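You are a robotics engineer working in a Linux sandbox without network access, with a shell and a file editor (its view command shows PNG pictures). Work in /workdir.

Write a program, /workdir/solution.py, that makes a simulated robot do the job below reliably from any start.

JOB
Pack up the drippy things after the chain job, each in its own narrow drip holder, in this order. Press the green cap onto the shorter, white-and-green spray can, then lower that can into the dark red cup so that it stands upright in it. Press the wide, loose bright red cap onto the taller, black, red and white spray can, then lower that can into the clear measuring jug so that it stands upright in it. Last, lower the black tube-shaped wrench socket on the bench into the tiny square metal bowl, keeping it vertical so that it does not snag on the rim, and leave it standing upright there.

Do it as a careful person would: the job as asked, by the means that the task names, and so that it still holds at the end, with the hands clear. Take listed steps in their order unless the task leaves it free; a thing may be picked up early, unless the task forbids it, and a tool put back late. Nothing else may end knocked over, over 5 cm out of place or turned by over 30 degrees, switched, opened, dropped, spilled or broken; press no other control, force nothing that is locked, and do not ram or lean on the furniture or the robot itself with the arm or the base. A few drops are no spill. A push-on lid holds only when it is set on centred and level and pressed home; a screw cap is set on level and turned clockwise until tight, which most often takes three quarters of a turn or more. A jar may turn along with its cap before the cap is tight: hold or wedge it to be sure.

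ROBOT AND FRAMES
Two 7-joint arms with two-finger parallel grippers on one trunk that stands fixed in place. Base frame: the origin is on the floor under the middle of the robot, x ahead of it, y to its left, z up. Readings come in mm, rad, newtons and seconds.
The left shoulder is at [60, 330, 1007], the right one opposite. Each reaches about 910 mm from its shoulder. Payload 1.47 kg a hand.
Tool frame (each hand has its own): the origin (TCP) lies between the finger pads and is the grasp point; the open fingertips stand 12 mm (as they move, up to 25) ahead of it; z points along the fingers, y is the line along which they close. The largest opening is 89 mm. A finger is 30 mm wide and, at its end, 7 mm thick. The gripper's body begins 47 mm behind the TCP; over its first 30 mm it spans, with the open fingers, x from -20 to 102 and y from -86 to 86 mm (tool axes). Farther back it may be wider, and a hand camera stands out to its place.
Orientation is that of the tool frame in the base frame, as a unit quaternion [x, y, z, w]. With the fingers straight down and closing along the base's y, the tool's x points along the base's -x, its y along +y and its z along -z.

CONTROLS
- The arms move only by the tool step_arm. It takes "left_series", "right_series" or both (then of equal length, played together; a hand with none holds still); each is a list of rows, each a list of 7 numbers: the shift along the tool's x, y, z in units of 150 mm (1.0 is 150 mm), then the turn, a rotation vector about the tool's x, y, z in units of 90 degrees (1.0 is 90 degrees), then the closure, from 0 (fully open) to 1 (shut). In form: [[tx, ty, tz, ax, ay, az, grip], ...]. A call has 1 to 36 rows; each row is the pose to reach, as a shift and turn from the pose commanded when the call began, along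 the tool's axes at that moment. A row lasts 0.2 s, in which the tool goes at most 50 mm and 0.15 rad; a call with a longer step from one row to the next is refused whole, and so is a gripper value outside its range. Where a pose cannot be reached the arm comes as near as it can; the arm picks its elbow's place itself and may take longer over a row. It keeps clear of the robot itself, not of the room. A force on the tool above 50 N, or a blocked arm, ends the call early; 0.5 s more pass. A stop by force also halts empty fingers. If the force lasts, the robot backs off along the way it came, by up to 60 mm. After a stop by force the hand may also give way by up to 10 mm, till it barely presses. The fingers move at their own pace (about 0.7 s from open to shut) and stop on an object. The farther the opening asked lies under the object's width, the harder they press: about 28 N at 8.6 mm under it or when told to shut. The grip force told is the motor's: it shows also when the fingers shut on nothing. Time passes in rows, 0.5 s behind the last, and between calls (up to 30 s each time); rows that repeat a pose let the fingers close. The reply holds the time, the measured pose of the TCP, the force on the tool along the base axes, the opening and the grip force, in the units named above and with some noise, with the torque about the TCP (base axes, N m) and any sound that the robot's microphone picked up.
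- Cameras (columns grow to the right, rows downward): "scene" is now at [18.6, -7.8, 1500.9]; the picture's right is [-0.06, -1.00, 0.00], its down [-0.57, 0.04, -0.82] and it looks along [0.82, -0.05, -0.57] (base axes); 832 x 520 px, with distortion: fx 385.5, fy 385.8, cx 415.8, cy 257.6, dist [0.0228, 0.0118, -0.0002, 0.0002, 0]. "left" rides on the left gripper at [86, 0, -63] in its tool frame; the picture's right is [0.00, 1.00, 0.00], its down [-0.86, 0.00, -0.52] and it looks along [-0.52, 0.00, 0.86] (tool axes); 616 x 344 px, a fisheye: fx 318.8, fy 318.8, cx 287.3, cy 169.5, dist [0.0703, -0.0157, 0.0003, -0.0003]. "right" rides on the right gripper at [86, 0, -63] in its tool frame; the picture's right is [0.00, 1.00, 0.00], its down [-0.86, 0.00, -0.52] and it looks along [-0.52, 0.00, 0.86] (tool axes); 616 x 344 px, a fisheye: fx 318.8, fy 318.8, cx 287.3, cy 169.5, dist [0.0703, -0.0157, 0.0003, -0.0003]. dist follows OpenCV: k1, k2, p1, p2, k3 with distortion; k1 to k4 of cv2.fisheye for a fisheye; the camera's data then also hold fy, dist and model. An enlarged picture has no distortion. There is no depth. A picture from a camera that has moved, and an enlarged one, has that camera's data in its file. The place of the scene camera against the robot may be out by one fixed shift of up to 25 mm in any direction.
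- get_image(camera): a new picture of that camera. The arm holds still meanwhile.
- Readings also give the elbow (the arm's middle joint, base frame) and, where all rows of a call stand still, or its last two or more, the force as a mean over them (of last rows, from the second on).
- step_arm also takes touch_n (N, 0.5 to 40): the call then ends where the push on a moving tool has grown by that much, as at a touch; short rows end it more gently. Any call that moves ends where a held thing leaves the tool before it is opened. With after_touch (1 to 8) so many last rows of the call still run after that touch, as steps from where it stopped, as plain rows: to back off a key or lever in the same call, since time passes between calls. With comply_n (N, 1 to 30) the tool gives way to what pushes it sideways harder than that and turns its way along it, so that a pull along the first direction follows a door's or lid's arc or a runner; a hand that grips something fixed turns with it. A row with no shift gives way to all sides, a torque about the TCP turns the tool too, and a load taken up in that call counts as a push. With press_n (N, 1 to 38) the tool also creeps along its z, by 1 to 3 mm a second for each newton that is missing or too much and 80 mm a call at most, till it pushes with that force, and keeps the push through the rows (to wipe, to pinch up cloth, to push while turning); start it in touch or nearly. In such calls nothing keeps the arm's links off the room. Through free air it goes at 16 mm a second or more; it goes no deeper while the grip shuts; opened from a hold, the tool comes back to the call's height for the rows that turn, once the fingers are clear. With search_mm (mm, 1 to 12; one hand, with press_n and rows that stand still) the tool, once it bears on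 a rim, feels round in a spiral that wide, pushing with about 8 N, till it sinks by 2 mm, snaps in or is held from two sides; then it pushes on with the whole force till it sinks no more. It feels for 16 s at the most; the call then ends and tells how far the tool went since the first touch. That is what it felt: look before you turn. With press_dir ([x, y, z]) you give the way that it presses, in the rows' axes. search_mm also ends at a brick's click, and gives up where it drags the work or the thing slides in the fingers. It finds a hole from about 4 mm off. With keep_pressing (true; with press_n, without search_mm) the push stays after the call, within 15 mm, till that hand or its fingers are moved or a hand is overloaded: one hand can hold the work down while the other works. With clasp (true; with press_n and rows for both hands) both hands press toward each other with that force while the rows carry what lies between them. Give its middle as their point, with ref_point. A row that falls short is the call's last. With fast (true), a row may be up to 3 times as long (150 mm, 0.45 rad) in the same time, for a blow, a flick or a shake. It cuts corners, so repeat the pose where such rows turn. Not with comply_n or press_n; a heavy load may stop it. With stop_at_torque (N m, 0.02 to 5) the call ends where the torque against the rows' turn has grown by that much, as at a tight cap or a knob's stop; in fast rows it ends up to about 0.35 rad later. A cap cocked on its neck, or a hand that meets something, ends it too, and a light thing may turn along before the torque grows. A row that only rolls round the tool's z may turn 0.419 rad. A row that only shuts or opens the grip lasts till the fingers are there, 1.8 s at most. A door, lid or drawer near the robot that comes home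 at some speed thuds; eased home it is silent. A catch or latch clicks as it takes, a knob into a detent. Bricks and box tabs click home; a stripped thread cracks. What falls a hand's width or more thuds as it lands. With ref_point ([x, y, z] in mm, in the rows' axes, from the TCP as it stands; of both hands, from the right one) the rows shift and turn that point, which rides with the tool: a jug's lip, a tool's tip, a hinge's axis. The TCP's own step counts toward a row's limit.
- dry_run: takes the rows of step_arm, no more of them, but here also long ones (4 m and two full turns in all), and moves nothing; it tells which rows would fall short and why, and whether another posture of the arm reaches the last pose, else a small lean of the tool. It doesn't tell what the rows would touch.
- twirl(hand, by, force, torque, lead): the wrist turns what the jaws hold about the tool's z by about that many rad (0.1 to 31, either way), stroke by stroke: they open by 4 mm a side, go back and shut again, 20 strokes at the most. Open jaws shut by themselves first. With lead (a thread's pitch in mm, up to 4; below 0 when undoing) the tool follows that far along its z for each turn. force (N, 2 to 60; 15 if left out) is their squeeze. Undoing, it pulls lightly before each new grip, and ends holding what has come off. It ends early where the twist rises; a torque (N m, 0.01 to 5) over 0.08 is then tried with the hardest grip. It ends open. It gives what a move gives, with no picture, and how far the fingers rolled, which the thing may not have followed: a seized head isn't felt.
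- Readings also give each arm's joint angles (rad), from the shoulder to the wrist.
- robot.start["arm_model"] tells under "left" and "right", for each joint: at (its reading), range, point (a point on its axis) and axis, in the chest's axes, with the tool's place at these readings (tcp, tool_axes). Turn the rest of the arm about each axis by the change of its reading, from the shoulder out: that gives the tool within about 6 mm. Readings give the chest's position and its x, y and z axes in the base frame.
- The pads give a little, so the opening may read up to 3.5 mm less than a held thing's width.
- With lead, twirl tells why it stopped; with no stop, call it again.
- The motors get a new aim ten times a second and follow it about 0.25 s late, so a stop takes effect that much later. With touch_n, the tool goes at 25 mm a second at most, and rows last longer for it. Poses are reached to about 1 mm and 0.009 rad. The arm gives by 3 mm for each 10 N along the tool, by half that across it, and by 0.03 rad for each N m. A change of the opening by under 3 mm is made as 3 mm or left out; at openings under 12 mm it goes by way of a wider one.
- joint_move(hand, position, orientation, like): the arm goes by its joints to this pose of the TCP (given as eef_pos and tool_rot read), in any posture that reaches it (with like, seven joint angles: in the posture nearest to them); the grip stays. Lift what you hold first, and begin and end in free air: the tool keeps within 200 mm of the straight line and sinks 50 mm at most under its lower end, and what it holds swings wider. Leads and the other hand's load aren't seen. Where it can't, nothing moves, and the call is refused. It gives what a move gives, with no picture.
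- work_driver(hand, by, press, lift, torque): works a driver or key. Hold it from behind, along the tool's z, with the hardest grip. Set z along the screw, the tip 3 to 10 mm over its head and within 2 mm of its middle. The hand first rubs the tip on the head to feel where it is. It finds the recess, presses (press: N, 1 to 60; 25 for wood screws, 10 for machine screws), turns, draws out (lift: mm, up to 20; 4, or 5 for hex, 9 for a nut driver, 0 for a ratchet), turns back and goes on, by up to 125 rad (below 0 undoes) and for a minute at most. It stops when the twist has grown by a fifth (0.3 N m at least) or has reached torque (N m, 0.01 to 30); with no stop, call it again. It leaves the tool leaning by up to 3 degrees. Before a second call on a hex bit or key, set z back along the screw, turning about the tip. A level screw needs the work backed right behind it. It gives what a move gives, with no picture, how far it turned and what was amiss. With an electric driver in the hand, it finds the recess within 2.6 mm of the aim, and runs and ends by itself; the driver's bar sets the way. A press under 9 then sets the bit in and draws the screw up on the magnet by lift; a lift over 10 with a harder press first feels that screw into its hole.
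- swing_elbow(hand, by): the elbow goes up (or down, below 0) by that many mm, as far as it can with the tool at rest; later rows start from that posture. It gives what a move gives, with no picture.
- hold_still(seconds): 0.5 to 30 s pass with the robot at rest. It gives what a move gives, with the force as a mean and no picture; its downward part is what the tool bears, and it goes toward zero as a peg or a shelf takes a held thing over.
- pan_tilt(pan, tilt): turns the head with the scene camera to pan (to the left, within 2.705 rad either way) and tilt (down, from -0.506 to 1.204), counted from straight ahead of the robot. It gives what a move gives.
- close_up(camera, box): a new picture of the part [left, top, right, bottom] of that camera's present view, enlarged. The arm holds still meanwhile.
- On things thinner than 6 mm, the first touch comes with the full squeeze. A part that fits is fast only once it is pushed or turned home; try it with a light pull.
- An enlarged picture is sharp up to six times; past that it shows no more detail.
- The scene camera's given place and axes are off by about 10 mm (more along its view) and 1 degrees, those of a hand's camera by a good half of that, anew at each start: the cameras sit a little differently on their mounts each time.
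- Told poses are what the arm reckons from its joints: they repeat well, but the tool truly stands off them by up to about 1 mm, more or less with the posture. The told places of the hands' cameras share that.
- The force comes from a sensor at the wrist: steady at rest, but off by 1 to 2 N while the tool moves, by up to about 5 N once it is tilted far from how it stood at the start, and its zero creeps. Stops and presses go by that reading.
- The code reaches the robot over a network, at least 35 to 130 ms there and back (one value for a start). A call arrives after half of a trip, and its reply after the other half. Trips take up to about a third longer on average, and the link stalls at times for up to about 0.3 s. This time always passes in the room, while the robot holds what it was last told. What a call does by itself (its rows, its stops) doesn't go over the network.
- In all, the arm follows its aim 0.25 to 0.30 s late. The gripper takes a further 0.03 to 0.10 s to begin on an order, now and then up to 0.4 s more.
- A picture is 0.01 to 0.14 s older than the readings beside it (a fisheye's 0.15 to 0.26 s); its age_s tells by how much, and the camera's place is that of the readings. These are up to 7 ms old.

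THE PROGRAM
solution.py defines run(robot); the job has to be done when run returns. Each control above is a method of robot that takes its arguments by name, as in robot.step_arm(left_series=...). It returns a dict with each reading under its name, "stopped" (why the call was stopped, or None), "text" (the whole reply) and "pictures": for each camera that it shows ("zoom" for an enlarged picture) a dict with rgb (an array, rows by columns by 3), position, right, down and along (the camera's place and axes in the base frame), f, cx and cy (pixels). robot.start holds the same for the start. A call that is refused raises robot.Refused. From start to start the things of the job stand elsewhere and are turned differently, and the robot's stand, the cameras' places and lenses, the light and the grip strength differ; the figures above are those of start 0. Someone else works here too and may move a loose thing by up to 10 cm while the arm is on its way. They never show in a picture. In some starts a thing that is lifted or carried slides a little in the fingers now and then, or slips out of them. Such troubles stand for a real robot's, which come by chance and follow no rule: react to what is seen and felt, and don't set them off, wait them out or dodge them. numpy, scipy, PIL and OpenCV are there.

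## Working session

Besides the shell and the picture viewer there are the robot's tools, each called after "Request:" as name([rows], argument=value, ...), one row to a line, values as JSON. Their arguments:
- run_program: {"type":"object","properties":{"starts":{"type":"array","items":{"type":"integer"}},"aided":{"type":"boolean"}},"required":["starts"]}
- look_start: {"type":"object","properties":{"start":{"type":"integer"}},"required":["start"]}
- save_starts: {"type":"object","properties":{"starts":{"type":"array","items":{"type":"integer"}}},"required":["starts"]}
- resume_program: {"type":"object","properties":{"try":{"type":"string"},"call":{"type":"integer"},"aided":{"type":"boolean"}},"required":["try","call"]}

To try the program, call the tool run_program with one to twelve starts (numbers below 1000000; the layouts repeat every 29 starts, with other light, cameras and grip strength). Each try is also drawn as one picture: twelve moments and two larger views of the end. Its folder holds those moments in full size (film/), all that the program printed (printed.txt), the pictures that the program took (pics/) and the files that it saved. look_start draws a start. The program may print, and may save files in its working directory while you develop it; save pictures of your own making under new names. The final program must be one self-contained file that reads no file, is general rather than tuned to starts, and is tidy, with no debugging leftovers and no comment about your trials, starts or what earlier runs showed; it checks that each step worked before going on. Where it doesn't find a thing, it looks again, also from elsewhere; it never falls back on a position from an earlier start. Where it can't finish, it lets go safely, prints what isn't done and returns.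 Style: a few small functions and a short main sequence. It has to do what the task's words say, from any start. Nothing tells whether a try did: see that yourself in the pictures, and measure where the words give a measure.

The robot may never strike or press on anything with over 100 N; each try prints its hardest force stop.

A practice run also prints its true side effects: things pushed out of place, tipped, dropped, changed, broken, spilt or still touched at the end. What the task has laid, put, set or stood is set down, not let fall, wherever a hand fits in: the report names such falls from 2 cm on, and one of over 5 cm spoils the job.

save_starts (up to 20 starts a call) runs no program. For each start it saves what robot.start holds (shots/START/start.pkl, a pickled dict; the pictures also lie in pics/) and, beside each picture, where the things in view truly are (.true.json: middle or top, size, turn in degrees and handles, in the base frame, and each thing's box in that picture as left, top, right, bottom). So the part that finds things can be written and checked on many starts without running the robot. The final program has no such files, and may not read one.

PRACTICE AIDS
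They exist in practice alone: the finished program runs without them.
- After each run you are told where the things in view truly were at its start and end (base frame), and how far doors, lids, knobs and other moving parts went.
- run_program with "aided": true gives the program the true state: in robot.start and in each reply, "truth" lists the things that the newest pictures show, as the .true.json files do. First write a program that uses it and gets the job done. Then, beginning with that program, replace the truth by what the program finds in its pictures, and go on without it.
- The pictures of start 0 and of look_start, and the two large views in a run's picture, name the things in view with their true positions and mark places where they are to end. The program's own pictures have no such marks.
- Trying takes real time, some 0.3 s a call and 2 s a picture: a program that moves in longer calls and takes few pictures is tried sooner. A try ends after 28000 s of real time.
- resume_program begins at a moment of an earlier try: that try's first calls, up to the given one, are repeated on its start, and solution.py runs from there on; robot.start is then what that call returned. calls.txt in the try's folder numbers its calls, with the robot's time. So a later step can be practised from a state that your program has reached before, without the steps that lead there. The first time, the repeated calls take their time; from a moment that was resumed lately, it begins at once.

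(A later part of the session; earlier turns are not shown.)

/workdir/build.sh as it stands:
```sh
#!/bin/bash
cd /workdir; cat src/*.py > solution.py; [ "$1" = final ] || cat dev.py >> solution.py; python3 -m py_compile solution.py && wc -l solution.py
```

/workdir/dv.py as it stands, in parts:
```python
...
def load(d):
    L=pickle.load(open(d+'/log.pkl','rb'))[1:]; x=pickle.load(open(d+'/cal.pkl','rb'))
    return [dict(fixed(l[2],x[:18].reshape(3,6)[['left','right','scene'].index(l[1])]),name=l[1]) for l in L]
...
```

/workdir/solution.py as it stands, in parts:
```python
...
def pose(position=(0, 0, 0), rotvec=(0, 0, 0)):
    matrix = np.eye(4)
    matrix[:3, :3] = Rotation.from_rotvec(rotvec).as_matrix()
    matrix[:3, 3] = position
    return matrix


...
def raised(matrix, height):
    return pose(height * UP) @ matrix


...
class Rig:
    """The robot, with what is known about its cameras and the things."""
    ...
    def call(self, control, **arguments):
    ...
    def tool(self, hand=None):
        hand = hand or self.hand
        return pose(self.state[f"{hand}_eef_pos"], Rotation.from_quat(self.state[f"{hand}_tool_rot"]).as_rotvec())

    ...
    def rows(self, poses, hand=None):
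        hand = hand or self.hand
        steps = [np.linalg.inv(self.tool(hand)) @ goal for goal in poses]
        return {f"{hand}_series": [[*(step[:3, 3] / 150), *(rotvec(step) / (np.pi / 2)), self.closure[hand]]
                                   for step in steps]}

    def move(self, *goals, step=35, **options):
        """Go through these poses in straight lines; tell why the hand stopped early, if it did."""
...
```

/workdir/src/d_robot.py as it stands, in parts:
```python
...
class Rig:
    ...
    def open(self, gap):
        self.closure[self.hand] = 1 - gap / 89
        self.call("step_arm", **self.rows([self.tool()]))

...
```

View /workdir/runs/009_start6/film.png

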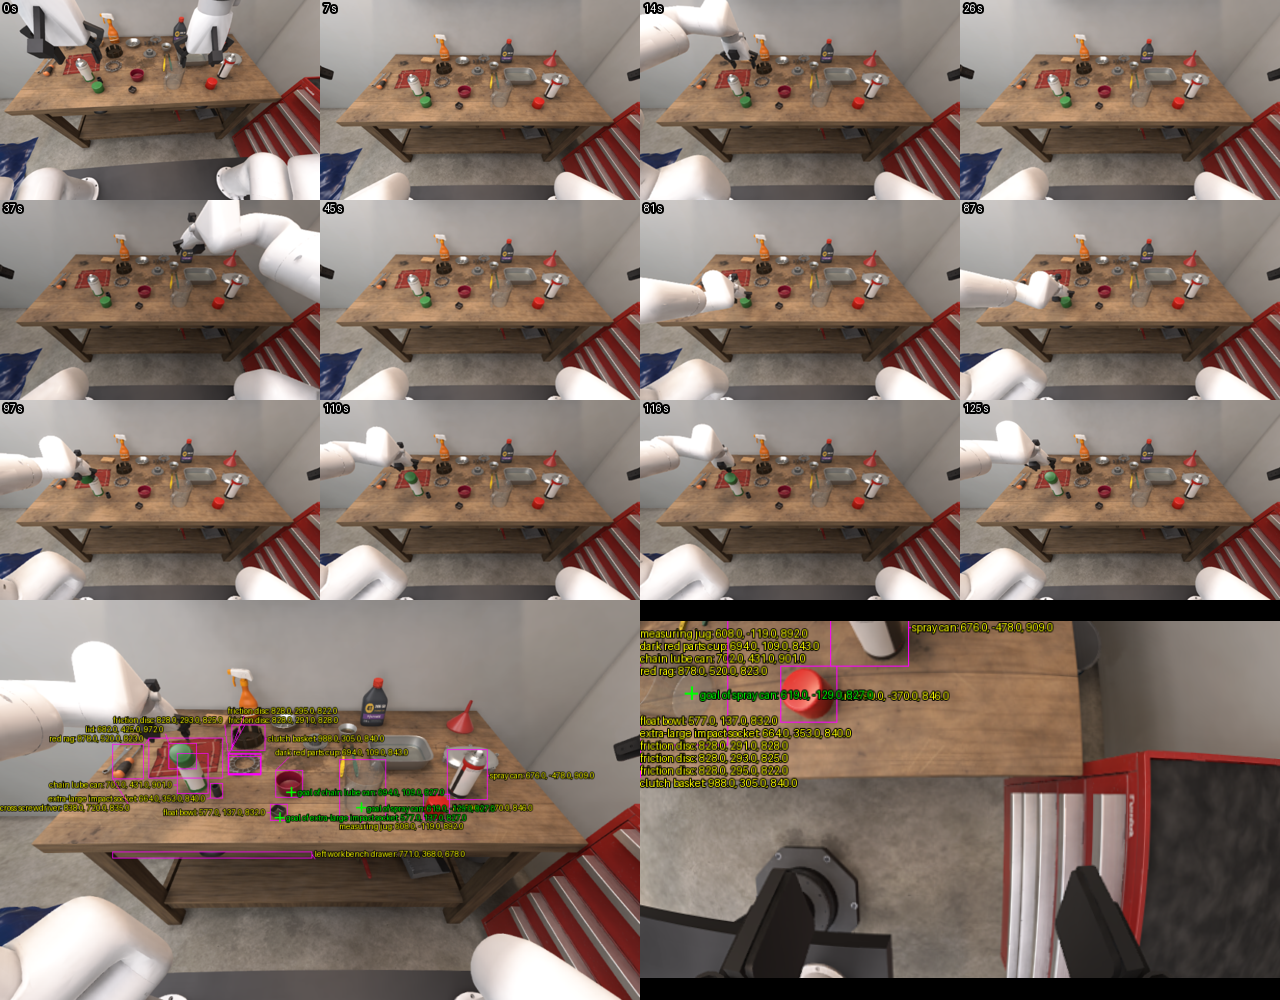

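```bash
cd /workdir && ls runs/009_start6/film; python3 - <<'EOF'
import cv2,glob,numpy as np
fs=sorted(glob.glob('runs/009_start6/film/*.png'))
ims=[]
for f in fs[8:12]:
    im=cv2.imread(f); h,w=im.shape[:2]; print(f,im.shape)
    c=im[int(.2*h):int(.55*h),int(.17*w):int(.39*w)]
    ims.append(cv2.resize(c,(400,400),interpolation=cv2.INTER_CUBIC))
a=np.hstack(ims[:3])
b=[cv2.resize(cv2.imread(f'runs/009_start6/pics/{n}.png'),(600,374)) for n in ('069_left','070_zoom','089_left','090_zoom')]
cv2.imwrite('my/m.png',np.vstack([a,np.hstack(b[:2]),np.hstack(b[2:])]))
EOF
```

```text
00_0s.png
01_7s.png
02_14s.png
03_26s.png
04_37s.png
05_45s.png
06_81s.png
07_87s.png
08_97s.png
09_110s.png
10_116s.png
11_125s.png
runs/009_start6/film/08_97s.png (400, 640, 3)
runs/009_start6/film/09_110s.png (400, 640, 3)
runs/009_start6/film/10_116s.png (400, 640, 3)
runs/009_start6/film/11_125s.png (400, 640, 3)
```

View /workdir/my/m.png

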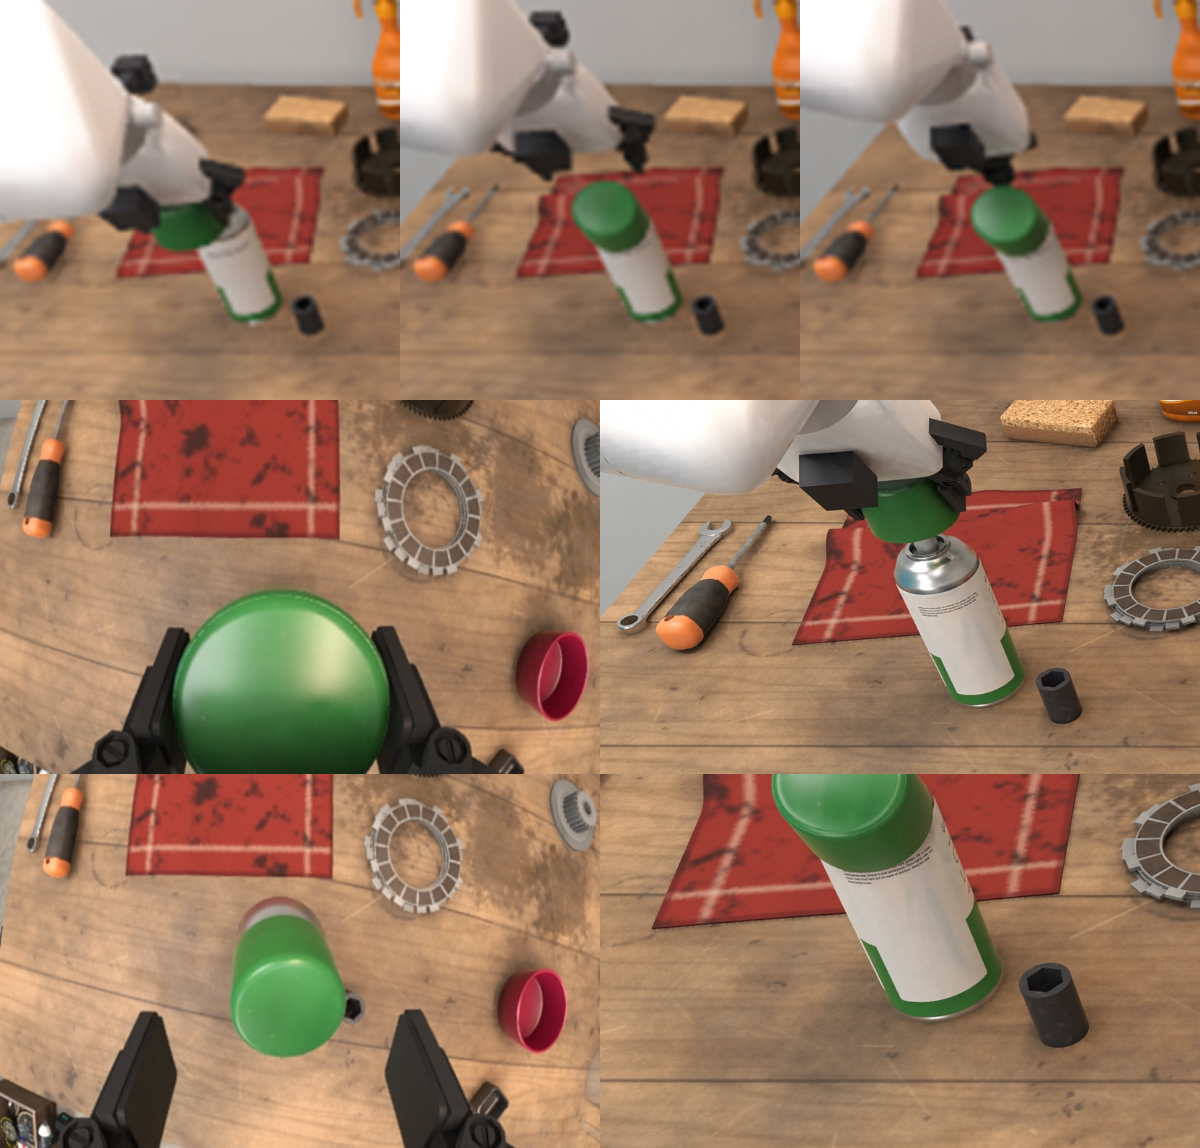

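```bash
cd /workdir && cat > tr.py <<'EOF'
import sys, pickle, numpy as np
d, a, b = sys.argv[1], int(sys.argv[2]), int(sys.argv[3]); keys=sys.argv[4:]
st, rec = pickle.load(open(f'runs/{d}/rec.pkl','rb'))
for i,(n,k,o) in enumerate(rec,1):
    if a<=i<=b and 'truth' in o:
        print(i, n, list(o.get('pictures',{})), o.get('left_eef_pos'), o.get('right_eef_pos'), [(t['name'][:5], t['centre'], t['tilt']) for t in o['truth'] if any(t['name'].startswith(x) for x in keys)])
EOF
python3 tr.py 009_start6 56 76 lid chain | cut -c1-260; python3 - <<'EOF'
import pickle
st, rec = pickle.load(open('/workdir/runs/009_start6/rec.pkl','rb'))
print(rec[61][2]['text']); print(rec[61][2].keys()); print([t for t in rec[73][2]['truth'] if t['name']=='lid'])
EOF
```

```text
56 hold_still [] [699.5, 429.5, 1025.2] [402.2, -560.2, 1200.0] [('chain', [701.0, 431.0, 901.0], 0), ('lid', [702.0, 431.0, 1018.0], 1), ('lid', [590.0, -370.0, 846.0], 0)]
57 get_image ['left'] None None [('chain', [701.0, 431.0, 901.0], 0), ('lid', [702.0, 431.0, 1018.0], 1), ('lid', [590.0, -370.0, 846.0], 0)]
58 close_up ['zoom'] None None [('chain', [701.0, 431.0, 901.0], 0), ('lid', [702.0, 431.0, 1018.0], 1), ('lid', [590.0, -370.0, 846.0], 0)]
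59 step_arm [] [701.8, 431.5, 1017.9] [402.1, -560.3, 1200.0] [('chain', [701.0, 431.0, 901.0], 0), ('lid', [705.0, 433.0, 1011.0], 0), ('lid', [590.0, -370.0, 846.0], 0)]
60 step_arm [] [702.6, 431.8, 1018.7] [402.1, -560.2, 1200.1] [('chain', [701.0, 431.0, 901.0], 0), ('lid', [705.0, 433.0, 1012.0], 0), ('lid', [590.0, -370.0, 846.0], 0)]
61 step_arm [] [701.7, 431.8, 1017.7] [402.1, -560.2, 1200.0] [('chain', [701.0, 431.0, 901.0], 0), ('lid', [704.0, 433.0, 1011.0], 0), ('lid', [590.0, -370.0, 846.0], 0)]
62 step_arm [] [701.8, 431.3, 983.7] [402.1, -560.2, 1200.0] [('chain', [702.0, 431.0, 901.0], 0), ('lid', [704.0, 432.0, 976.0], 0), ('lid', [590.0, -370.0, 846.0], 0)]
63 step_arm [] [701.9, 431.3, 983.8] [402.1, -560.2, 1200.1] [('chain', [702.0, 431.0, 901.0], 0), ('lid', [682.0, 425.0, 972.0], 29), ('lid', [590.0, -370.0, 846.0], 0)]
64 step_arm [] [701.7, 431.4, 1031.1] [402.2, -560.2, 1200.0] [('chain', [702.0, 431.0, 901.0], 0), ('lid', [682.0, 425.0, 972.0], 29), ('lid', [590.0, -370.0, 846.0], 0)]
65 step_arm [] [702.5, 431.6, 1031.4] [402.2, -560.2, 1200.0] [('chain', [701.0, 431.0, 901.0], 0), ('lid', [681.0, 426.0, 973.0], 29), ('lid', [590.0, -370.0, 846.0], 0)]
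66 step_arm [] [704.6, 432.6, 1038.2] [402.1, -560.3, 1200.0] [('chain', [702.0, 431.0, 901.0], 0), ('lid', [682.0, 425.0, 972.0], 29), ('lid', [590.0, -370.0, 846.0], 0)]
67 step_arm [] [706.0, 431.3, 1031.8] [402.2, -560.2, 1200.0] [('chain', [702.0, 431.0, 901.0], 0), ('lid', [682.0, 425.0, 972.0], 29), ('lid', [590.0, -370.0, 846.0], 0)]
68 step_arm [] [705.1, 432.0, 1031.1] [402.1, -560.2, 1200.0] [('chain', [701.0, 431.0, 901.0], 0), ('lid', [682.0, 425.0, 972.0], 29), ('lid', [590.0, -370.0, 846.0], 0)]
69 step_arm [] [706.2, 431.9, 1015.1] [402.1, -560.2, 1200.0] [('chain', [697.0, 430.0, 903.0], 3), ('lid', [673.0, 423.0, 973.0], 33), ('lid', [590.0, -370.0, 846.0], 0)]
70 dry_run [] None None [('chain', [697.0, 430.0, 903.0], 3), ('lid', [673.0, 423.0, 973.0], 33), ('lid', [590.0, -370.0, 846.0], 0)]
71 step_arm [] [706.0, 432.1, 1014.8] [402.1, -560.2, 1200.0] [('chain', [702.0, 431.0, 901.0], 0), ('lid', [682.0, 425.0, 972.0], 29), ('lid', [590.0, -370.0, 846.0], 0)]
72 step_arm [] [663.3, 424.1, 1060.1] [402.3, -560.1, 1200.0] [('chain', [702.0, 431.0, 901.0], 0), ('lid', [682.0, 425.0, 972.0], 29), ('lid', [590.0, -370.0, 846.0], 0)]
73 hold_still [] [663.5, 424.2, 1060.3] [402.1, -560.2, 1200.1] [('chain', [702.0, 431.0, 901.0], 0), ('lid', [682.0, 425.0, 972.0], 29), ('lid', [590.0, -370.0, 846.0], 0)]
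74 get_image ['left'] None None [('chain', [702.0, 431.0, 901.0], 0), ('lid', [682.0, 425.0, 972.0], 29), ('lid', [590.0, -370.0, 846.0], 0)]
75 close_up ['zoom'] None None [('chain', [702.0, 431.0, 901.0], 0), ('lid', [682.0, 425.0, 972.0], 29), ('lid', [590.0, -370.0, 846.0], 0)]
76 dry_run [] None None [('chain', [702.0, 431.0, 901.0], 0), ('lid', [682.0, 425.0, 972.0], 29), ('lid', [590.0, -370.0, 846.0], 0)]
clock: 107.2
left_eef_pos: [701.8, 431.3, 983.7]
left_tool_rot: [0.962, 0.081, 0.26, -0.027]
left_ft_force: [-0.2, -0.4, -0.5]
left_moment: [0.03, -0.05, 0.06]
left_finger_gap: 65.5
left_grasp_force: 27.6
left_joint angles: [-0.883, 0.379, 0.805, 1.84, -0.534, 0.548, 0.37]
left_elbow: [179.1, 416.0, 1265.9]
right_eef_pos: [402.1, -560.2, 1200.0]
right_tool_rot: [0.964, 0.002, 0.266, -0.002]
right_ft_force: [0.8, 0.9, 0.6]
right_moment: [-0.11, 0.14, -0.07]
right_finger_gap: 88.7
right_grasp_force: 0.1
right_joint angles: [-0.745, -0.492, -0.031, 2.009, 0.375, 1.25, -0.831]
right_elbow: [-9.0, -269.1, 1290.0]
left joints allow a turn about the tool's z of: [3.665, -2.967]
chest position: [0.2, 0.0, 1007.0]
chest axes: [[1.0, 0.0, 0.0], [0.0, 1.0, 0.0], [0.0, 0.0, 1.0]]
head pan, tilt: [-0.002, 0.799]
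stopped in row 6 (left hand): the force on the tool changed by as much as was asked; the commanded pose now lies on the row's line, as far along as the tool got
dict_keys(['stopped', 'text', 'clock', 'left_eef_pos', 'left_tool_rot', 'left_ft_force', 'left_moment', 'left_finger_gap', 'left_grasp_force', 'left_joint angles', 'left_elbow', 'right_eef_pos', 'right_tool_rot', 'right_ft_force', 'right_moment', 'right_finger_gap', 'right_grasp_force', 'right_joint angles', 'right_elbow', "left joints allow a turn about the tool's z of", 'chest position', 'chest axes', 'head pan, tilt', 'stopped in row 6 (left hand)', 'truth', 'pictures'])
[{'name': 'lid', 'centre': [682.0, 425.0, 972.0], 'size': [66.0, 66.0, 46.0], 'yaw': -6.0, 'tilt': 29, 'foot_top_z': [931.0, 1013.0]}, {'name': 'lid', 'centre': [590.0, -370.0, 846.0], 'size': [66.0, 66.0, 51.0], 'yaw': 0.0, 'tilt': 0, 'foot_top_z': [820.0, 871.0]}]
```

```bash
cd /workdir && grep -h "snap" runs/009_start[12]/log.txt runs/008_start0/log.txt | cut -c1-120; grep -h "hold\|find" runs/009_start[12]/log.txt | grep -v '^\[33' | cut -c1-130; for s in 1 5; do python3 tr.py 009_start$s 55 72 lid chain | cut -d'[' -f3,5- | cut -c1-120; done
```

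```text
[71] step_arm t 112.9 left [530.0, 185.8, 1023.4] F [-4.5, 1.4, 23.4] gap 0.0 23  snap []
[142] step_arm t 194.7 right [606.4, -277.6, 1046.4] F [-4.6, -0.3, 22.8] gap 0.0 23  snap []
[71] step_arm t 114.8 left [677.9, 141.7, 1024.2] F [-0.3, -0.9, 22.1] gap 0.0 23  snap []
[145] step_arm t 198.7 right [642.0, -519.2, 1046.5] F [-3.3, 0.3, 17.6] gap 0.0 18  snap []
[70] step_arm t 99.4 left [654.8, 153.4, 1024.5] F [-3.3, 2.2, 17.7] gap 0.0 18  snap []
[145] step_arm t 185.5 right [674.1, -512.0, 1045.5] F [-1.5, -0.8, 27.7] gap 0.0 28  snap []
[39] find green cap True [601.0, 350.5, 820.0] [0.13, 0.15] err [1.0, 0.5, 0.0] truetilt 0
[43] find green cap True [599.0, 348.8, 820.0] [0.13, 0.13] err [-1.0, -1.2, 0.0] truetilt 0
[53] hold green cap [0.25] grip [0.6, -0.0, 27.3] tilt 0.6 err [-2.1, 0.9, 3.6] truetilt 0
[53] find short can True [527.4, 186.9, 820.0] [0.15, 0.17, 0.03, 0.03] err [-0.6, 0.9, 0.0] truetilt 0
[57] hold green cap [0.3] grip [0.4, 0.2, 28.1] tilt 0.7 err [-1.9, 0.6, 2.9] truetilt 1
[57] find short can True [527.4, 186.9, 820.0] [0.16, 0.17, 0.02, 0.01] err [-0.6, 0.9, 0.0] truetilt 0
[78] find short can True [531.5, 187.9, 820.0] [0.18, 0.17] err [1.5, 1.9, 0.0] truetilt 0
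[82] find short can True [528.0, 186.1, 820.0] [0.14, 0.14] err [-2.0, 0.1, 0.0] truetilt 0
[91] hold short can [0.25] grip [-0.7, -0.4, 146.9] tilt 0.4 err [-1.6, 0.9, 4.2] truetilt 0
[91] find cup True [789.8, 124.7, 820.0] [0.28, 0.28] err [-0.2, 0.7, -0.5] truetilt 0
[95] hold short can [0.27] grip [-0.7, -0.8, 150.0] tilt 1.1 err [-0.3, 0.7, 1.1] truetilt 0
[95] find cup True [789.7, 124.9, 820.0] [0.23, 0.23, 0.02] err [-0.3, 0.9, -0.5] truetilt 0
[104] find short can True [787.6, 124.8, 824.0] [0.16, 0.16, 0.06] err [-2.4, 0.8, 0.0] truetilt 0
[111] find red cap True [589.9, -367.7, 820.0] [0.14, 0.1, 0.03] err [-0.1, 2.3, -0.5] truetilt 0
[115] find red cap True [590.1, -369.9, 820.0] [0.19, 0.2, 0.03] err [0.1, 0.1, -0.5] truetilt 0
[123] hold red cap [0.31] grip [-1.4, -1.3, 29.3] tilt 2.7 err [0.5, 0.8, 0.3] truetilt 0
[123] find tall can True [602.1, -277.5, 820.0] [0.1, 0.1, 0.03, 0.02] err [1.1, 0.5, 0.5] truetilt 0
[127] hold red cap [0.32] grip [-1.4, -1.3, 29.0] tilt 1.3 err [0.7, 1.5, 0.6] truetilt 3
[127] find tall can True [603.3, -277.8, 820.0] [0.17, 0.15, 0.04, 0.03] err [2.3, 0.2, 0.5] truetilt 0
[149] find tall can True [604.8, -279.6, 820.0] [0.16, 0.19, 0.04] err [2.8, 0.4, 0.5] truetilt 0
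[153] find tall can True [603.9, -279.6, 820.0] [0.12, 0.19, 0.03] err [1.9, 0.4, 0.5] truetilt 0
[163] hold tall can [0.21] grip [0.2, -0.5, 172.3] tilt 0.5 err [0.4, 0.9, 0.8] truetilt 0
[163] find jug True [621.2, -121.7, 820.0] [0.19, 0.2, 0.16, 0.15] err [0.7, 2.1, 0.5] truetilt 0
[167] hold tall can [0.2] grip [2.6, -0.5, 171.1] tilt 1.1 err [-1.0, 1.6, 2.4] truetilt 1
[167] find jug True [620.1, -124.0, 820.0] [0.18, 0.18, 0.15, 0.15] err [-0.3, -0.1, 0.5] truetilt 0
[176] find tall can True [619.7, -124.6, 823.0] [0.22, 0.21, 0.03] err [2.7, 0.4, -0.5] truetilt 0
[183] find socket True [631.6, 246.9, 820.0] [0.28, 0.28] err [-0.4, 0.9, 0.0] truetilt 0
[187] find socket True [631.7, 246.6, 820.0] [0.28, 0.27] err [-0.3, 0.6, 0.0] truetilt 0
[194] hold socket [0.32] grip [-3.8, -0.3, 51.5] tilt 1.1 err [-0.5, 0.3, 0.9] truetilt 1
[194] find bowl True [680.3, 25.6, 820.0] [0.14, 0.15, 0.14, 0.06] err [-0.7, 0.6, 0.0] truetilt 0
[198] hold socket [0.25] grip [-3.2, -0.3, 52.5] tilt 0.6 err [0.1, 1.2, 0.1] truetilt 1
[198] find bowl True [680.3, 26.1, 820.0] [0.18, 0.18, 0.16, 0.09] err [-0.7, 1.1, 0.0] truetilt 0
[206] find socket True [681.2, 26.6, 823.0] [0.19, 0.09] err [0.2, 1.6, -1.0] truetilt 0
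[39] find green cap True [599.6, 351.4, 820.0] [0.14, 0.12] err [-0.4, 1.4, 0.0] truetilt 0
[43] find green cap True [597.0, 347.2, 820.0] [0.15, 0.14] err [-3.0, -2.8, 0.0] truetilt 0
[51] hold green cap [0.32] grip [-2.4, -2.0, 29.0] tilt 0.2 err [-1.1, 0.3, 0.8] truetilt 0
[51] find short can True [677.9, 142.6, 820.0] [0.16, 0.15, 0.03, 0.02] err [-0.1, 0.6, 0.0] truetilt 0
[55] hold green cap [0.31] grip [-2.3, -1.9, 29.1] tilt 0.2 err [-1.2, 0.7, 1.6] truetilt 0
[55] find short can True [677.2, 142.5, 820.0] [0.17, 0.18, 0.06, 0.04] err [-0.8, 0.5, 0.0] truetilt 0
[78] find short can True [679.4, 142.9, 820.0] [0.22, 0.21, 0.06] err [1.4, 0.9, 0.0] truetilt 0
[82] find short can True [679.8, 142.9, 820.0] [0.21, 0.21, 0.04] err [1.8, 0.9, 0.0] truetilt 0
[92] hold short can [0.29] grip [2.3, 0.8, 148.4] tilt 0.7 err [-1.0, 0.5, 1.9] truetilt 0
[92] find cup True [837.6, 90.2, 820.0] [0.23, 0.23, 0.05] err [-0.4, 0.2, -0.5] truetilt 0
[96] hold short can [0.22] grip [1.8, 0.6, 149.3] tilt 0.2 err [-0.5, 0.1, 1.3] truetilt 1
[96] find cup True [837.4, 90.7, 820.0] [0.25, 0.04] err [-0.6, 0.7, -0.5] truetilt 0
[105] find short can True [840.5, 91.7, 820.0] [0.14, 0.18, 0.07] err [4.5, 1.7, -4.0] truetilt 0
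[112] find red cap True [590.3, -368.6, 820.0] [0.17, 0.16] err [0.3, 1.4, -0.5] truetilt 0
[116] find red cap True [590.1, -369.3, 820.0] [0.18, 0.21, 0.02] err [0.1, 0.7, -0.5] truetilt 0
[126] hold red cap [0.28] grip [0.7, 0.7, 29.3] tilt 0.8 err [-1.1, 1.1, 0.6] truetilt 0
[126] find tall can True [639.0, -519.9, 820.0] [0.19, 0.19, 0.04, 0.03] err [0.0, 0.1, 0.5] truetilt 0
[130] hold red cap [0.28] grip [1.0, 1.0, 29.1] tilt 0.4 err [-1.3, 0.8, 1.6] truetilt 1
[130] find tall can True [639.1, -518.9, 820.0] [0.17, 0.06, 0.05, 0.03] err [0.1, 1.1, 0.5] truetilt 0
[152] find tall can True [641.9, -521.0, 820.0] [0.22, 0.2, 0.04, 0.04] err [0.9, -1.0, 0.5] truetilt 0
[156] find tall can True [641.2, -519.2, 820.0] [0.17, 0.17, 0.04] err [0.2, 0.8, 0.5] truetilt 0
[166] hold tall can [0.24] grip [0.1, -0.6, 172.7] tilt 0.3 err [0.2, 0.7, 0.8] truetilt 0
[166] find jug True [554.1, -146.1, 820.0] [0.21, 0.22, 0.17, 0.16] err [0.8, 1.9, 0.5] truetilt 0
[170] hold tall can [0.24] grip [0.7, -0.6, 172.8] tilt 0.1 err [0.7, 0.9, 1.4] truetilt 1
[170] find jug True [553.0, -146.0, 820.0] [0.2, 0.21, 0.16, 0.16] err [-0.4, 2.1, 0.5] truetilt 0
[179] find tall can True [553.4, -144.8, 823.0] [0.17, 0.22, 0.03] err [1.4, 0.2, -0.5] truetilt 0
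[186] find socket True [501.4, 112.6, 820.0] [0.33, 0.33, 0.04] err [-0.6, 0.6, 0.0] truetilt 0
[190] find socket True [501.9, 112.5, 820.0] [0.28, 0.28, 0.03] err [-0.1, 0.5, 0.0] truetilt 0
[202] hold socket [0.35] grip [-3.7, 0.3, 53.4] tilt 1.0 err [-0.5, -0.1, -0.0] truetilt 0
[202] find bowl True [694.8, 59.2, 820.0] [0.2, 0.2, 0.11, 0.08] err [-0.2, 0.2, 0.0] truetilt 0
[206] hold socket [0.2] grip [-9.4, 0.7, 53.9] tilt 6.0 err [2.2, 0.1, -1.6] truetilt 1
[206] find bowl True [694.3, 59.4, 820.0] [0.2, 0.2, 0.15, 0.07] err [-0.7, 0.4, 0.0] truetilt 0
[215] find socket True [693.0, 59.9, 823.0] [0.26, 0.06] err [-0.0, 0.9, -1.0] truetilt 0
527.4, 186.8, 1024.0] [('chain', [528.0, 186.0, 901.0], 0), ('lid', [529.0, 186.0, 1016.0], 1), ('lid', [590.0, -370.0, 
('chain', [529.0, 186.0, 1016.0], 1), ('lid', [590.0, -370.0, 846.0], 0)]
('chain', [529.0, 186.0, 1016.0], 1), ('lid', [590.0, -370.0, 846.0], 0)]
527.6, 186.2, 1017.2] [('chain', [528.0, 186.0, 901.0], 0), ('lid', [529.0, 186.0, 1010.0], 0), ('lid', [590.0, -370.0, 
527.7, 187.8, 1017.3] [('chain', [528.0, 186.0, 901.0], 0), ('lid', [529.0, 187.0, 1010.0], 0), ('lid', [590.0, -370.0, 
527.8, 187.8, 1017.3] [('chain', [528.0, 186.0, 901.0], 0), ('lid', [529.0, 187.0, 1010.0], 0), ('lid', [590.0, -370.0, 
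528.3, 186.9, 981.6] [('chain', [530.0, 186.0, 901.0], 0), ('lid', [530.0, 186.0, 974.0], 0), ('lid', [590.0, -370.0, 84
528.3, 186.9, 981.5] [('chain', [530.0, 186.0, 901.0], 0), ('lid', [530.0, 186.0, 974.0], 0), ('lid', [590.0, -370.0, 84
528.1, 186.8, 1030.7] [('chain', [530.0, 186.0, 901.0], 0), ('lid', [530.0, 186.0, 974.0], 0), ('lid', [590.0, -370.0, 8
528.1, 186.8, 1030.5] [('chain', [530.0, 186.0, 901.0], 0), ('lid', [530.0, 186.0, 974.0], 0), ('lid', [590.0, -370.0, 8
529.5, 186.9, 1039.0] [('chain', [530.0, 186.0, 901.0], 0), ('lid', [530.0, 186.0, 974.0], 0), ('lid', [590.0, -370.0, 8
529.6, 185.8, 1031.0] [('chain', [530.0, 186.0, 901.0], 0), ('lid', [530.0, 186.0, 974.0], 0), ('lid', [590.0, -370.0, 8
530.0, 185.7, 1025.1] [('chain', [530.0, 186.0, 901.0], 0), ('lid', [530.0, 186.0, 974.0], 0), ('lid', [590.0, -370.0, 8
530.5, 185.8, 1024.9] [('chain', [530.0, 186.0, 901.0], 0), ('lid', [531.0, 186.0, 974.0], 0), ('lid', [590.0, -370.0, 8
530.8, 185.7, 1024.7] [('chain', [530.0, 186.0, 901.0], 0), ('lid', [531.0, 186.0, 974.0], 0), ('lid', [590.0, -370.0, 8
530.1, 186.1, 1024.5] [('chain', [530.0, 186.0, 901.0], 0), ('lid', [531.0, 186.0, 974.0], 0), ('lid', [590.0, -370.0, 8
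530.0, 185.8, 1023.4] [('chain', [530.0, 186.0, 901.0], 0), ('lid', [530.0, 186.0, 973.0], 0), ('lid', [590.0, -370.0, 8
528.8, 185.7, 1057.9] [('chain', [530.0, 186.0, 901.0], 0), ('lid', [530.0, 186.0, 973.0], 0), ('lid', [590.0, -370.0, 8
('chain', [650.0, 152.0, 1018.0], 0), ('lid', [590.0, -370.0, 846.0], 0)]
('chain', [650.0, 152.0, 1018.0], 0), ('lid', [590.0, -370.0, 846.0], 0)]
649.5, 151.8, 1017.8] [('chain', [649.0, 153.0, 901.0], 0), ('lid', [650.0, 152.0, 1010.0], 0), ('lid', [590.0, -370.0, 
649.4, 151.5, 1019.5] [('chain', [649.0, 153.0, 901.0], 0), ('lid', [650.0, 152.0, 1011.0], 0), ('lid', [590.0, -370.0, 
649.2, 153.2, 1017.1] [('chain', [649.0, 153.0, 901.0], 0), ('lid', [650.0, 154.0, 1009.0], 0), ('lid', [590.0, -370.0, 
648.8, 152.3, 982.1] [('chain', [649.0, 153.0, 901.0], 0), ('lid', [649.0, 153.0, 974.0], 0), ('lid', [590.0, -370.0, 84
648.7, 152.3, 982.1] [('chain', [649.0, 153.0, 901.0], 0), ('lid', [649.0, 153.0, 974.0], 0), ('lid', [590.0, -370.0, 84
648.6, 152.1, 1030.5] [('chain', [649.0, 153.0, 901.0], 0), ('lid', [649.0, 153.0, 974.0], 0), ('lid', [590.0, -370.0, 8
648.6, 152.1, 1030.4] [('chain', [649.0, 153.0, 901.0], 0), ('lid', [649.0, 153.0, 974.0], 0), ('lid', [590.0, -370.0, 8
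651.0, 151.8, 1038.6] [('chain', [649.0, 153.0, 901.0], 0), ('lid', [649.0, 153.0, 974.0], 0), ('lid', [590.0, -370.0, 8
651.2, 151.0, 1031.4] [('chain', [649.0, 153.0, 901.0], 0), ('lid', [649.0, 153.0, 974.0], 0), ('lid', [590.0, -370.0, 8
651.5, 150.7, 1025.2] [('chain', [649.0, 153.0, 901.0], 0), ('lid', [649.0, 153.0, 974.0], 0), ('lid', [590.0, -370.0, 8
651.9, 150.3, 1024.8] [('chain', [649.0, 153.0, 901.0], 0), ('lid', [650.0, 152.0, 974.0], 0), ('lid', [590.0, -370.0, 8
651.4, 150.9, 1024.2] [('chain', [649.0, 153.0, 901.0], 0), ('lid', [650.0, 153.0, 974.0], 1), ('lid', [590.0, -370.0, 8
650.8, 151.4, 1023.4] [('chain', [649.0, 153.0, 901.0], 0), ('lid', [649.0, 153.0, 973.0], 0), ('lid', [590.0, -370.0, 8
649.5, 152.2, 1060.3] [('chain', [649.0, 153.0, 901.0], 0), ('lid', [649.0, 153.0, 973.0], 0), ('lid', [590.0, -370.0, 8
('chain', [649.0, 153.0, 973.0], 0), ('lid', [590.0, -370.0, 846.0], 0)]
('chain', [649.0, 153.0, 973.0], 0), ('lid', [590.0, -370.0, 846.0], 0)]
```

```bash
cd /workdir && cat > exp_head.py <<'EOF'
def T(rig, name, h=None):
    for t in rig.state['truth']:
        if t['name'].startswith(name) and (h is None or int(t['size'][2]) == h):
            return np.array(t['centre'] + [t['tilt']])
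def say(rig, tag, r=None):
    h = rig.hand
    print(tag, rig.state['clock'], rig.state[h + '_eef_pos'], 'F', rig.state[h + '_ft_force'], 'can', T(rig, 'chain').astype(int).tolist(), 'lid', T(rig, 'lid', 46).astype(int).tolist(), (r or {}).get('heard', ''), str((r or {}).get('stopped') or '')[-60:-30])
EOF
cat src/*.py exp_head.py > solution.py; cat >> solution.py <<'EOF'
def run(robot):
    rig = Rig(robot); rig.closure['left'] = 1
    up = rig.tool()
    for off in [(3, 1), (-3, 0), (0, 4), (5, 0), (-5, 0)]:
        d = np.r_[T(rig, 'chain')[:2] + off - T(rig, 'lid', 46)[:2], up[2, 3] - rig.tool()[2, 3]]
        top = pose(d) @ rig.tool()
        rig.move(raised(top, -15)); say(rig, f'== {off}')
        rest = np.array(rig.state['left_ft_force'])
        rig.move(raised(top, -48), step=10, touch_n=4); say(rig, 'touch')
        for force in (4, 7, 10):
            sideways = (rig.state["left_ft_force"] - rest) * (1, 1, 0)
            r = rig.call("step_arm", **rig.rows([pose(0.6 * sideways) @ rig.tool()] * 5), press_n=force, press_dir=list(-rig.tool()[2, :3]))
            say(rig, f'p{force}', r)
        rig.move(raised(rig.tool(), 20), step=5)
EOF
```

```text
(no output)
```

Request:
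resume_program(try="runs/009_start6", call=61, aided=true)

```text
start 6: the program ran to its end; ended at 151 s after 30 calls; force stops 0; side effects: lubricant can/cap is still touched; picture: runs/010_start6/film.png
truly, at the start (base frame, mm): chain lube can middle [701.0, 431.0, 901.0], turned 57.0 degrees; dark red parts cup middle [694.0, 109.0, 843.0], turned -63.0 degrees; spray can middle [676.0, -478.0, 909.0], turned 20.0 degrees; measuring jug middle [608.0, -119.0, 892.0], turned 137.0 degrees; extra-large impact socket middle [664.0, 353.0, 840.0], turned -158.0 degrees; float bowl middle [577.0, 137.0, 832.0], turned 56.0 degrees
truly, at the end (base frame, mm): chain lube can middle [702.0, 434.0, 901.0], turned 59.0 degrees; dark red parts cup middle [694.0, 109.0, 843.0], turned -63.0 degrees; spray can middle [676.0, -478.0, 909.0], turned 20.0 degrees; measuring jug middle [608.0, -119.0, 892.0], turned 137.0 degrees; extra-large impact socket middle [664.0, 353.0, 840.0], turned -158.0 degrees; float bowl middle [577.0, 137.0, 832.0], turned 56.0 degrees; lid middle [701.0, 433.0, 987.0], turned 4.0 degrees; friction disc middle [828.0, 291.0, 828.0], turned 26.0 degrees; friction disc middle [828.0, 293.0, 825.0], turned 13.0 degrees; friction disc middle [828.0, 295.0, 822.0], turned 0.0 degrees; red rag middle [878.0, 520.0, 823.0], its own corners [[782.0, 386.0, 821.0], [1000.0, 420.0, 821.0], [971.0, 654.0, 821.0], [748.0, 623.0, 821.0]], 99% lying open; left workbench drawer middle [771.0, 368.0, 678.0], slid to 0.0 (shut 0.0, open 545.0); cross screwdriver middle [838.0, 720.0, 835.0], turned 3.0 degrees; clutch basket middle [988.0, 305.0, 840.0], turned 0.0 degrees; spanner middle [848.0, 775.0, 824.0], turned -2.0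 degrees; lid middle [590.0, -370.0, 846.0], turned 0.0 degrees
truly, parts that move: right workbench drawer slides from 0 (shut) to 545 (open) mm: 0 at the start, 0 to 0 on the way, 0 at the end; left workbench drawer slides from 0 (shut) to 545 (open) mm: 0 at the start, 0 to 0 on the way, 0 at the end
430.0, 1003.3] F [-0.3, -0.1, 0.0] can [701, 431, 901, 0] lid [705, 431, 996, 0]  
touch 107.5 [700.9, 431.0, 981.7] F [-0.6, 0.0, -0.1] can [703, 432, 901, 0] lid [704, 432, 975, 0]  
p4 109.2 [701.3, 430.8, 981.3] F [-2.1, -0.2, 4.2] can [703, 432, 901, 0] lid [704, 432, 974, 0]  
p7 110.8 [700.9, 431.0, 981.3] F [-1.5, 0.0, 6.8] can [703, 432, 901, 0] lid [704, 432, 974, 0]  
p10 112.5 [700.9, 430.9, 981.2] F [-2.8, 0.2, 10.7] can [703, 432, 901, 0] lid [704, 432, 974, 0]  
== (-3, 0) 115.0 [697.4, 432.0, 1002.3] F [-0.2, 0.3, -0.6] can [703, 432, 901, 0] lid [700, 433, 995, 1]  
touch 116.9 [698.4, 431.0, 981.4] F [0.0, 0.7, 1.0] can [701, 433, 901, 0] lid [701, 432, 974, 0]  
p4 118.6 [698.3, 431.4, 981.3] F [-0.5, 0.3, 4.2] can [701, 433, 901, 0] lid [701, 432, 974, 0]  
p7 120.2 [698.2, 431.2, 981.2] F [0.0, 0.5, 6.5] can [701, 433, 901, 0] lid [701, 432, 974, 0]  
p10 121.9 [698.6, 431.4, 981.1] F [-0.9, -0.1, 10.2] can [701, 433, 901, 0] lid [701, 432, 974, 0]  
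== (0, 4) 124.4 [698.6, 435.5, 1003.1] F [-0.3, 0.0, 0.1] can [701, 433, 901, 0] lid [701, 437, 996, 0]  
touch 126.3 [699.0, 435.0, 982.1] F [0.1, -0.9, 0.1] can [702, 435, 901, 0] lid [702, 436, 975, 0]  
p4 128.0 [699.1, 433.9, 981.4] F [-0.4, -1.8, 4.1] can [702, 435, 901, 0] lid [702, 435, 974, 0]  
p7 129.6 [699.2, 433.8, 981.3] F [-0.7, -0.8, 6.3] can [702, 435, 901, 0] lid [702, 435, 974, 0]  
p10 131.3 [699.4, 433.7, 981.2] F [-1.5, -0.8, 9.9] can [702, 435, 901, 0] lid [702, 435, 974, 0]  
== (5, 0) 133.8 [705.0, 434.1, 1002.1] F [-0.3, 0.0, 0.0] can [702, 435, 901, 0] lid [708, 435, 995, 1]  
touch 135.5 [704.3, 433.6, 985.0] F [-0.6, -0.2, 0.0] can [702, 435, 901, 0] lid [707, 435, 978, 1]  
p4 137.1 [703.8, 433.3, 983.7] F [-2.2, -0.6, 3.2] can [702, 435, 901, 0] lid [707, 434, 976, 1]  
p7 138.8 [703.2, 432.9, 981.8] F [-2.8, -0.5, 6.5] can [702, 434, 901, 0] lid [706, 434, 975, 2]  
p10 140.4 [702.2, 432.9, 981.6] F [-2.4, -0.3, 9.6] can [702, 435, 901, 0] lid [705, 434, 974, 1]  
== (-5, 0) 142.9 [695.6, 432.2, 1001.4] F [-0.4, 0.2, -0.3] can [704, 434, 901, 0] lid [699, 433, 994, 2]  
touch 144.7 [696.5, 432.5, 984.4] F [0.6, -0.1, 0.3] can [704, 434, 901, 0] lid [699, 434, 977, 1]  
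p4 146.4 [698.1, 432.5, 983.0] F [2.1, 0.2, 3.8] can [704, 434, 901, 0] lid [701, 433, 976, 1]  
p7 148.0 [699.3, 432.7, 981.0] F [-0.2, 0.0, 7.2] can [702, 434, 901, 0] lid [702, 434, 974, 0]  
p10 149.7 [699.6, 432.7, 980.9] F [-0.6, 0.0, 9.3] can [702, 434, 901, 0] lid [702, 434, 974, 0]
```

```bash
cd /workdir && ./build.sh && ls runs && cat t_find.py dv.py && cat runs/009_start1/pics/047_left.json | head -50 | tr -d ' \n'; ls runs/009_start1/pics | grep png | tr '\n' ' '
```

```text
926 solution.py
003_start0
004_start0
005_start0
006_start1
006_start11
006_start13
006_start14
006_start2
006_start3
006_start4
006_start5
006_start6
006_start7
006_start8
006_start9
007_start0
008_start0
009_start1
009_start2
009_start3
009_start4
009_start5
009_start6
010_start6
import pickle,glob,time,sys,os
exec(''.join(open('src/'+f).read() for f in ('a_head.py','b_things.py','c_vision.py')))
from dv import truth
np.set_printoptions(precision=2,suppress=True,linewidth=200)
FLAT=[(20,0,0,0,0,0),(0,20,0,0,0,0),(0,0,0,0,0,.5)]
def views_of(d):
    L=pickle.load(open(d+'/log.pkl','rb'))[1:]
    V=[View(l[1],l[2]) for l in L]
    for v in V:
        if v.camera!='scene':
            cv2.fillPoly(v.free,[np.array([[120,215],[175,215],[190,290],[160,344],[55,344]]),np.array([[420,215],[480,215],[550,344],[435,344],[400,290]])],0)
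    if not os.path.exists(d+'/mounts.pkl'):
        t=time.time(); pickle.dump(calibrate(V),open(d+'/mounts.pkl','wb')); print('cal',time.time()-t)
    M=pickle.load(open(d+'/mounts.pkl','rb'))
    for v in V: v.pose=v.pose@M[v.camera]
    wood={}
    for c in M:
        S=[]
        for v in V:
            if v.camera==c:
                a,seen=v.read(v.image,v.project(level_grid(0,10)[5:35])); S.append(tint(a)[seen])
        wood[c]=np.median(np.vstack(S),0)
    for v in V: v.wood=wood_colour([u for u in V if u.camera==v.camera])
    return V,wood
def truth2(s):
    T=truth(s); sh={11:(-50,-50),14:(0,-50),3:(50,0),7:(50,50)}.get(s,(0,0))
    T['red cap']=(np.array([590,-370])+sh,0); T['green cap']=(np.array([600,350])+sh,0); return T
if __name__=='__main__':
  for d in sorted(glob.glob('runs/006*')):
    s=int(d.split('start')[1]); T=truth2(s); V,wood=views_of(d); t=time.time(); out=f'{s:3d} '
    for n,th in make_things().items():
        C=likely_places(th,V); r=[i for i,(m,p) in enumerate(C) if np.linalg.norm(p[:2]-T[n][0])<25]
        out+=f'{n[:5]}#{r[0] if r else None} '
        if n in('jug','bowl'):
            m,p=C[r[0]]; F=[]
            for a in th.turns:
                th.pose=pose(p,np.radians(a)*UP); sc=fit(th,V,FLAT); F.append((sc,(np.degrees(rotvec(th.pose)[2])-T[n][1]+180)%360-180,(th.foot[:2]-T[n][0]).round(1)))
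            F.sort(key=lambda f:-f[0]); oth=[f[0] for f in F if abs(f[1]-F[0][1])>20]
            out+=f'[cue {m:.2f}/{max([0]+[c[0] for i,c in enumerate(C) if i not in r]):.2f} fit {F[0][0]:.3f}/{max(oth+[0]):.3f} yaw {F[0][1]:.0f} {F[0][2]}] '
    print(out)
from lib0 import *
import json
NAMES={'chain lube can':'short can','spray can':'tall can','dark red parts cup':'cup','measuring jug':'jug','extra-large impact socket':'socket','float bowl':'bowl'}
def axes(c): return np.array([c['right'],c['down'],c['along']])
def fixed(c,f):
    A=axes(c); A2=Rot.from_rotvec(f[3:]/1000).as_matrix()@A
    return dict(c,position=c['position']+f[:3]@A,right=A2[0],down=A2[1],along=A2[2])
def load(d):
    L=pickle.load(open(d+'/log.pkl','rb'))[1:]; x=pickle.load(open(d+'/cal.pkl','rb'))
    return [dict(fixed(l[2],x[:18].reshape(3,6)[['left','right','scene'].index(l[1])]),name=l[1]) for l in L]
def truth(s):
    T={}
    for c in ['scene','left','right']:
        for t in json.load(open(f'shots/{s%29}/pics/000_{c}.true.json'))['things']:
            if t['name'] in NAMES:
                p=np.array(t['centre'][:2]); y=np.radians(t['yaw'])
                if 'jug' in t['name']: p=p-14.5*np.array([np.cos(y),np.sin(y)])
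                T[NAMES[t['name']]]=(p,t['yaw'])
    return T
000_left.png 000_right.png 000_scene.png 005_scene.png 006_zoom.png 007_zoom.png 008_zoom.png 011_left.png 015_left.png 018_left.png 022_left.png 027_right.png 030_right.png 034_right.png 038_right.png 046_left.png 047_zoom.png 050_left.png 051_zoom.png 063_left.png 064_zoom.png 067_left.png 068_zoom.png 092_left.png 093_zoom.png 097_left.png 098_zoom.png 107_left.png 108_zoom.png 112_left.png 113_zoom.png 122_left.png 123_zoom.png 130_right.png 131_zoom.png 135_right.png 136_zoom.png 144_right.png 145_zoom.png 148_right.png 149_zoom.png 173_right.png 174_zoom.png 177_right.png 178_zoom.png 188_right.png 189_zoom.png 192_right.png 193_zoom.png 203_right.png 204_zoom.png 211_left.png 212_zoom.png 215_left.png 216_zoom.png 222_left.png 223_zoom.png 227_left.png 228_zoom.png 235_left.png 236_zoom.png cat: runs/009_start1/pics/047_left.json: No such file or directory
```

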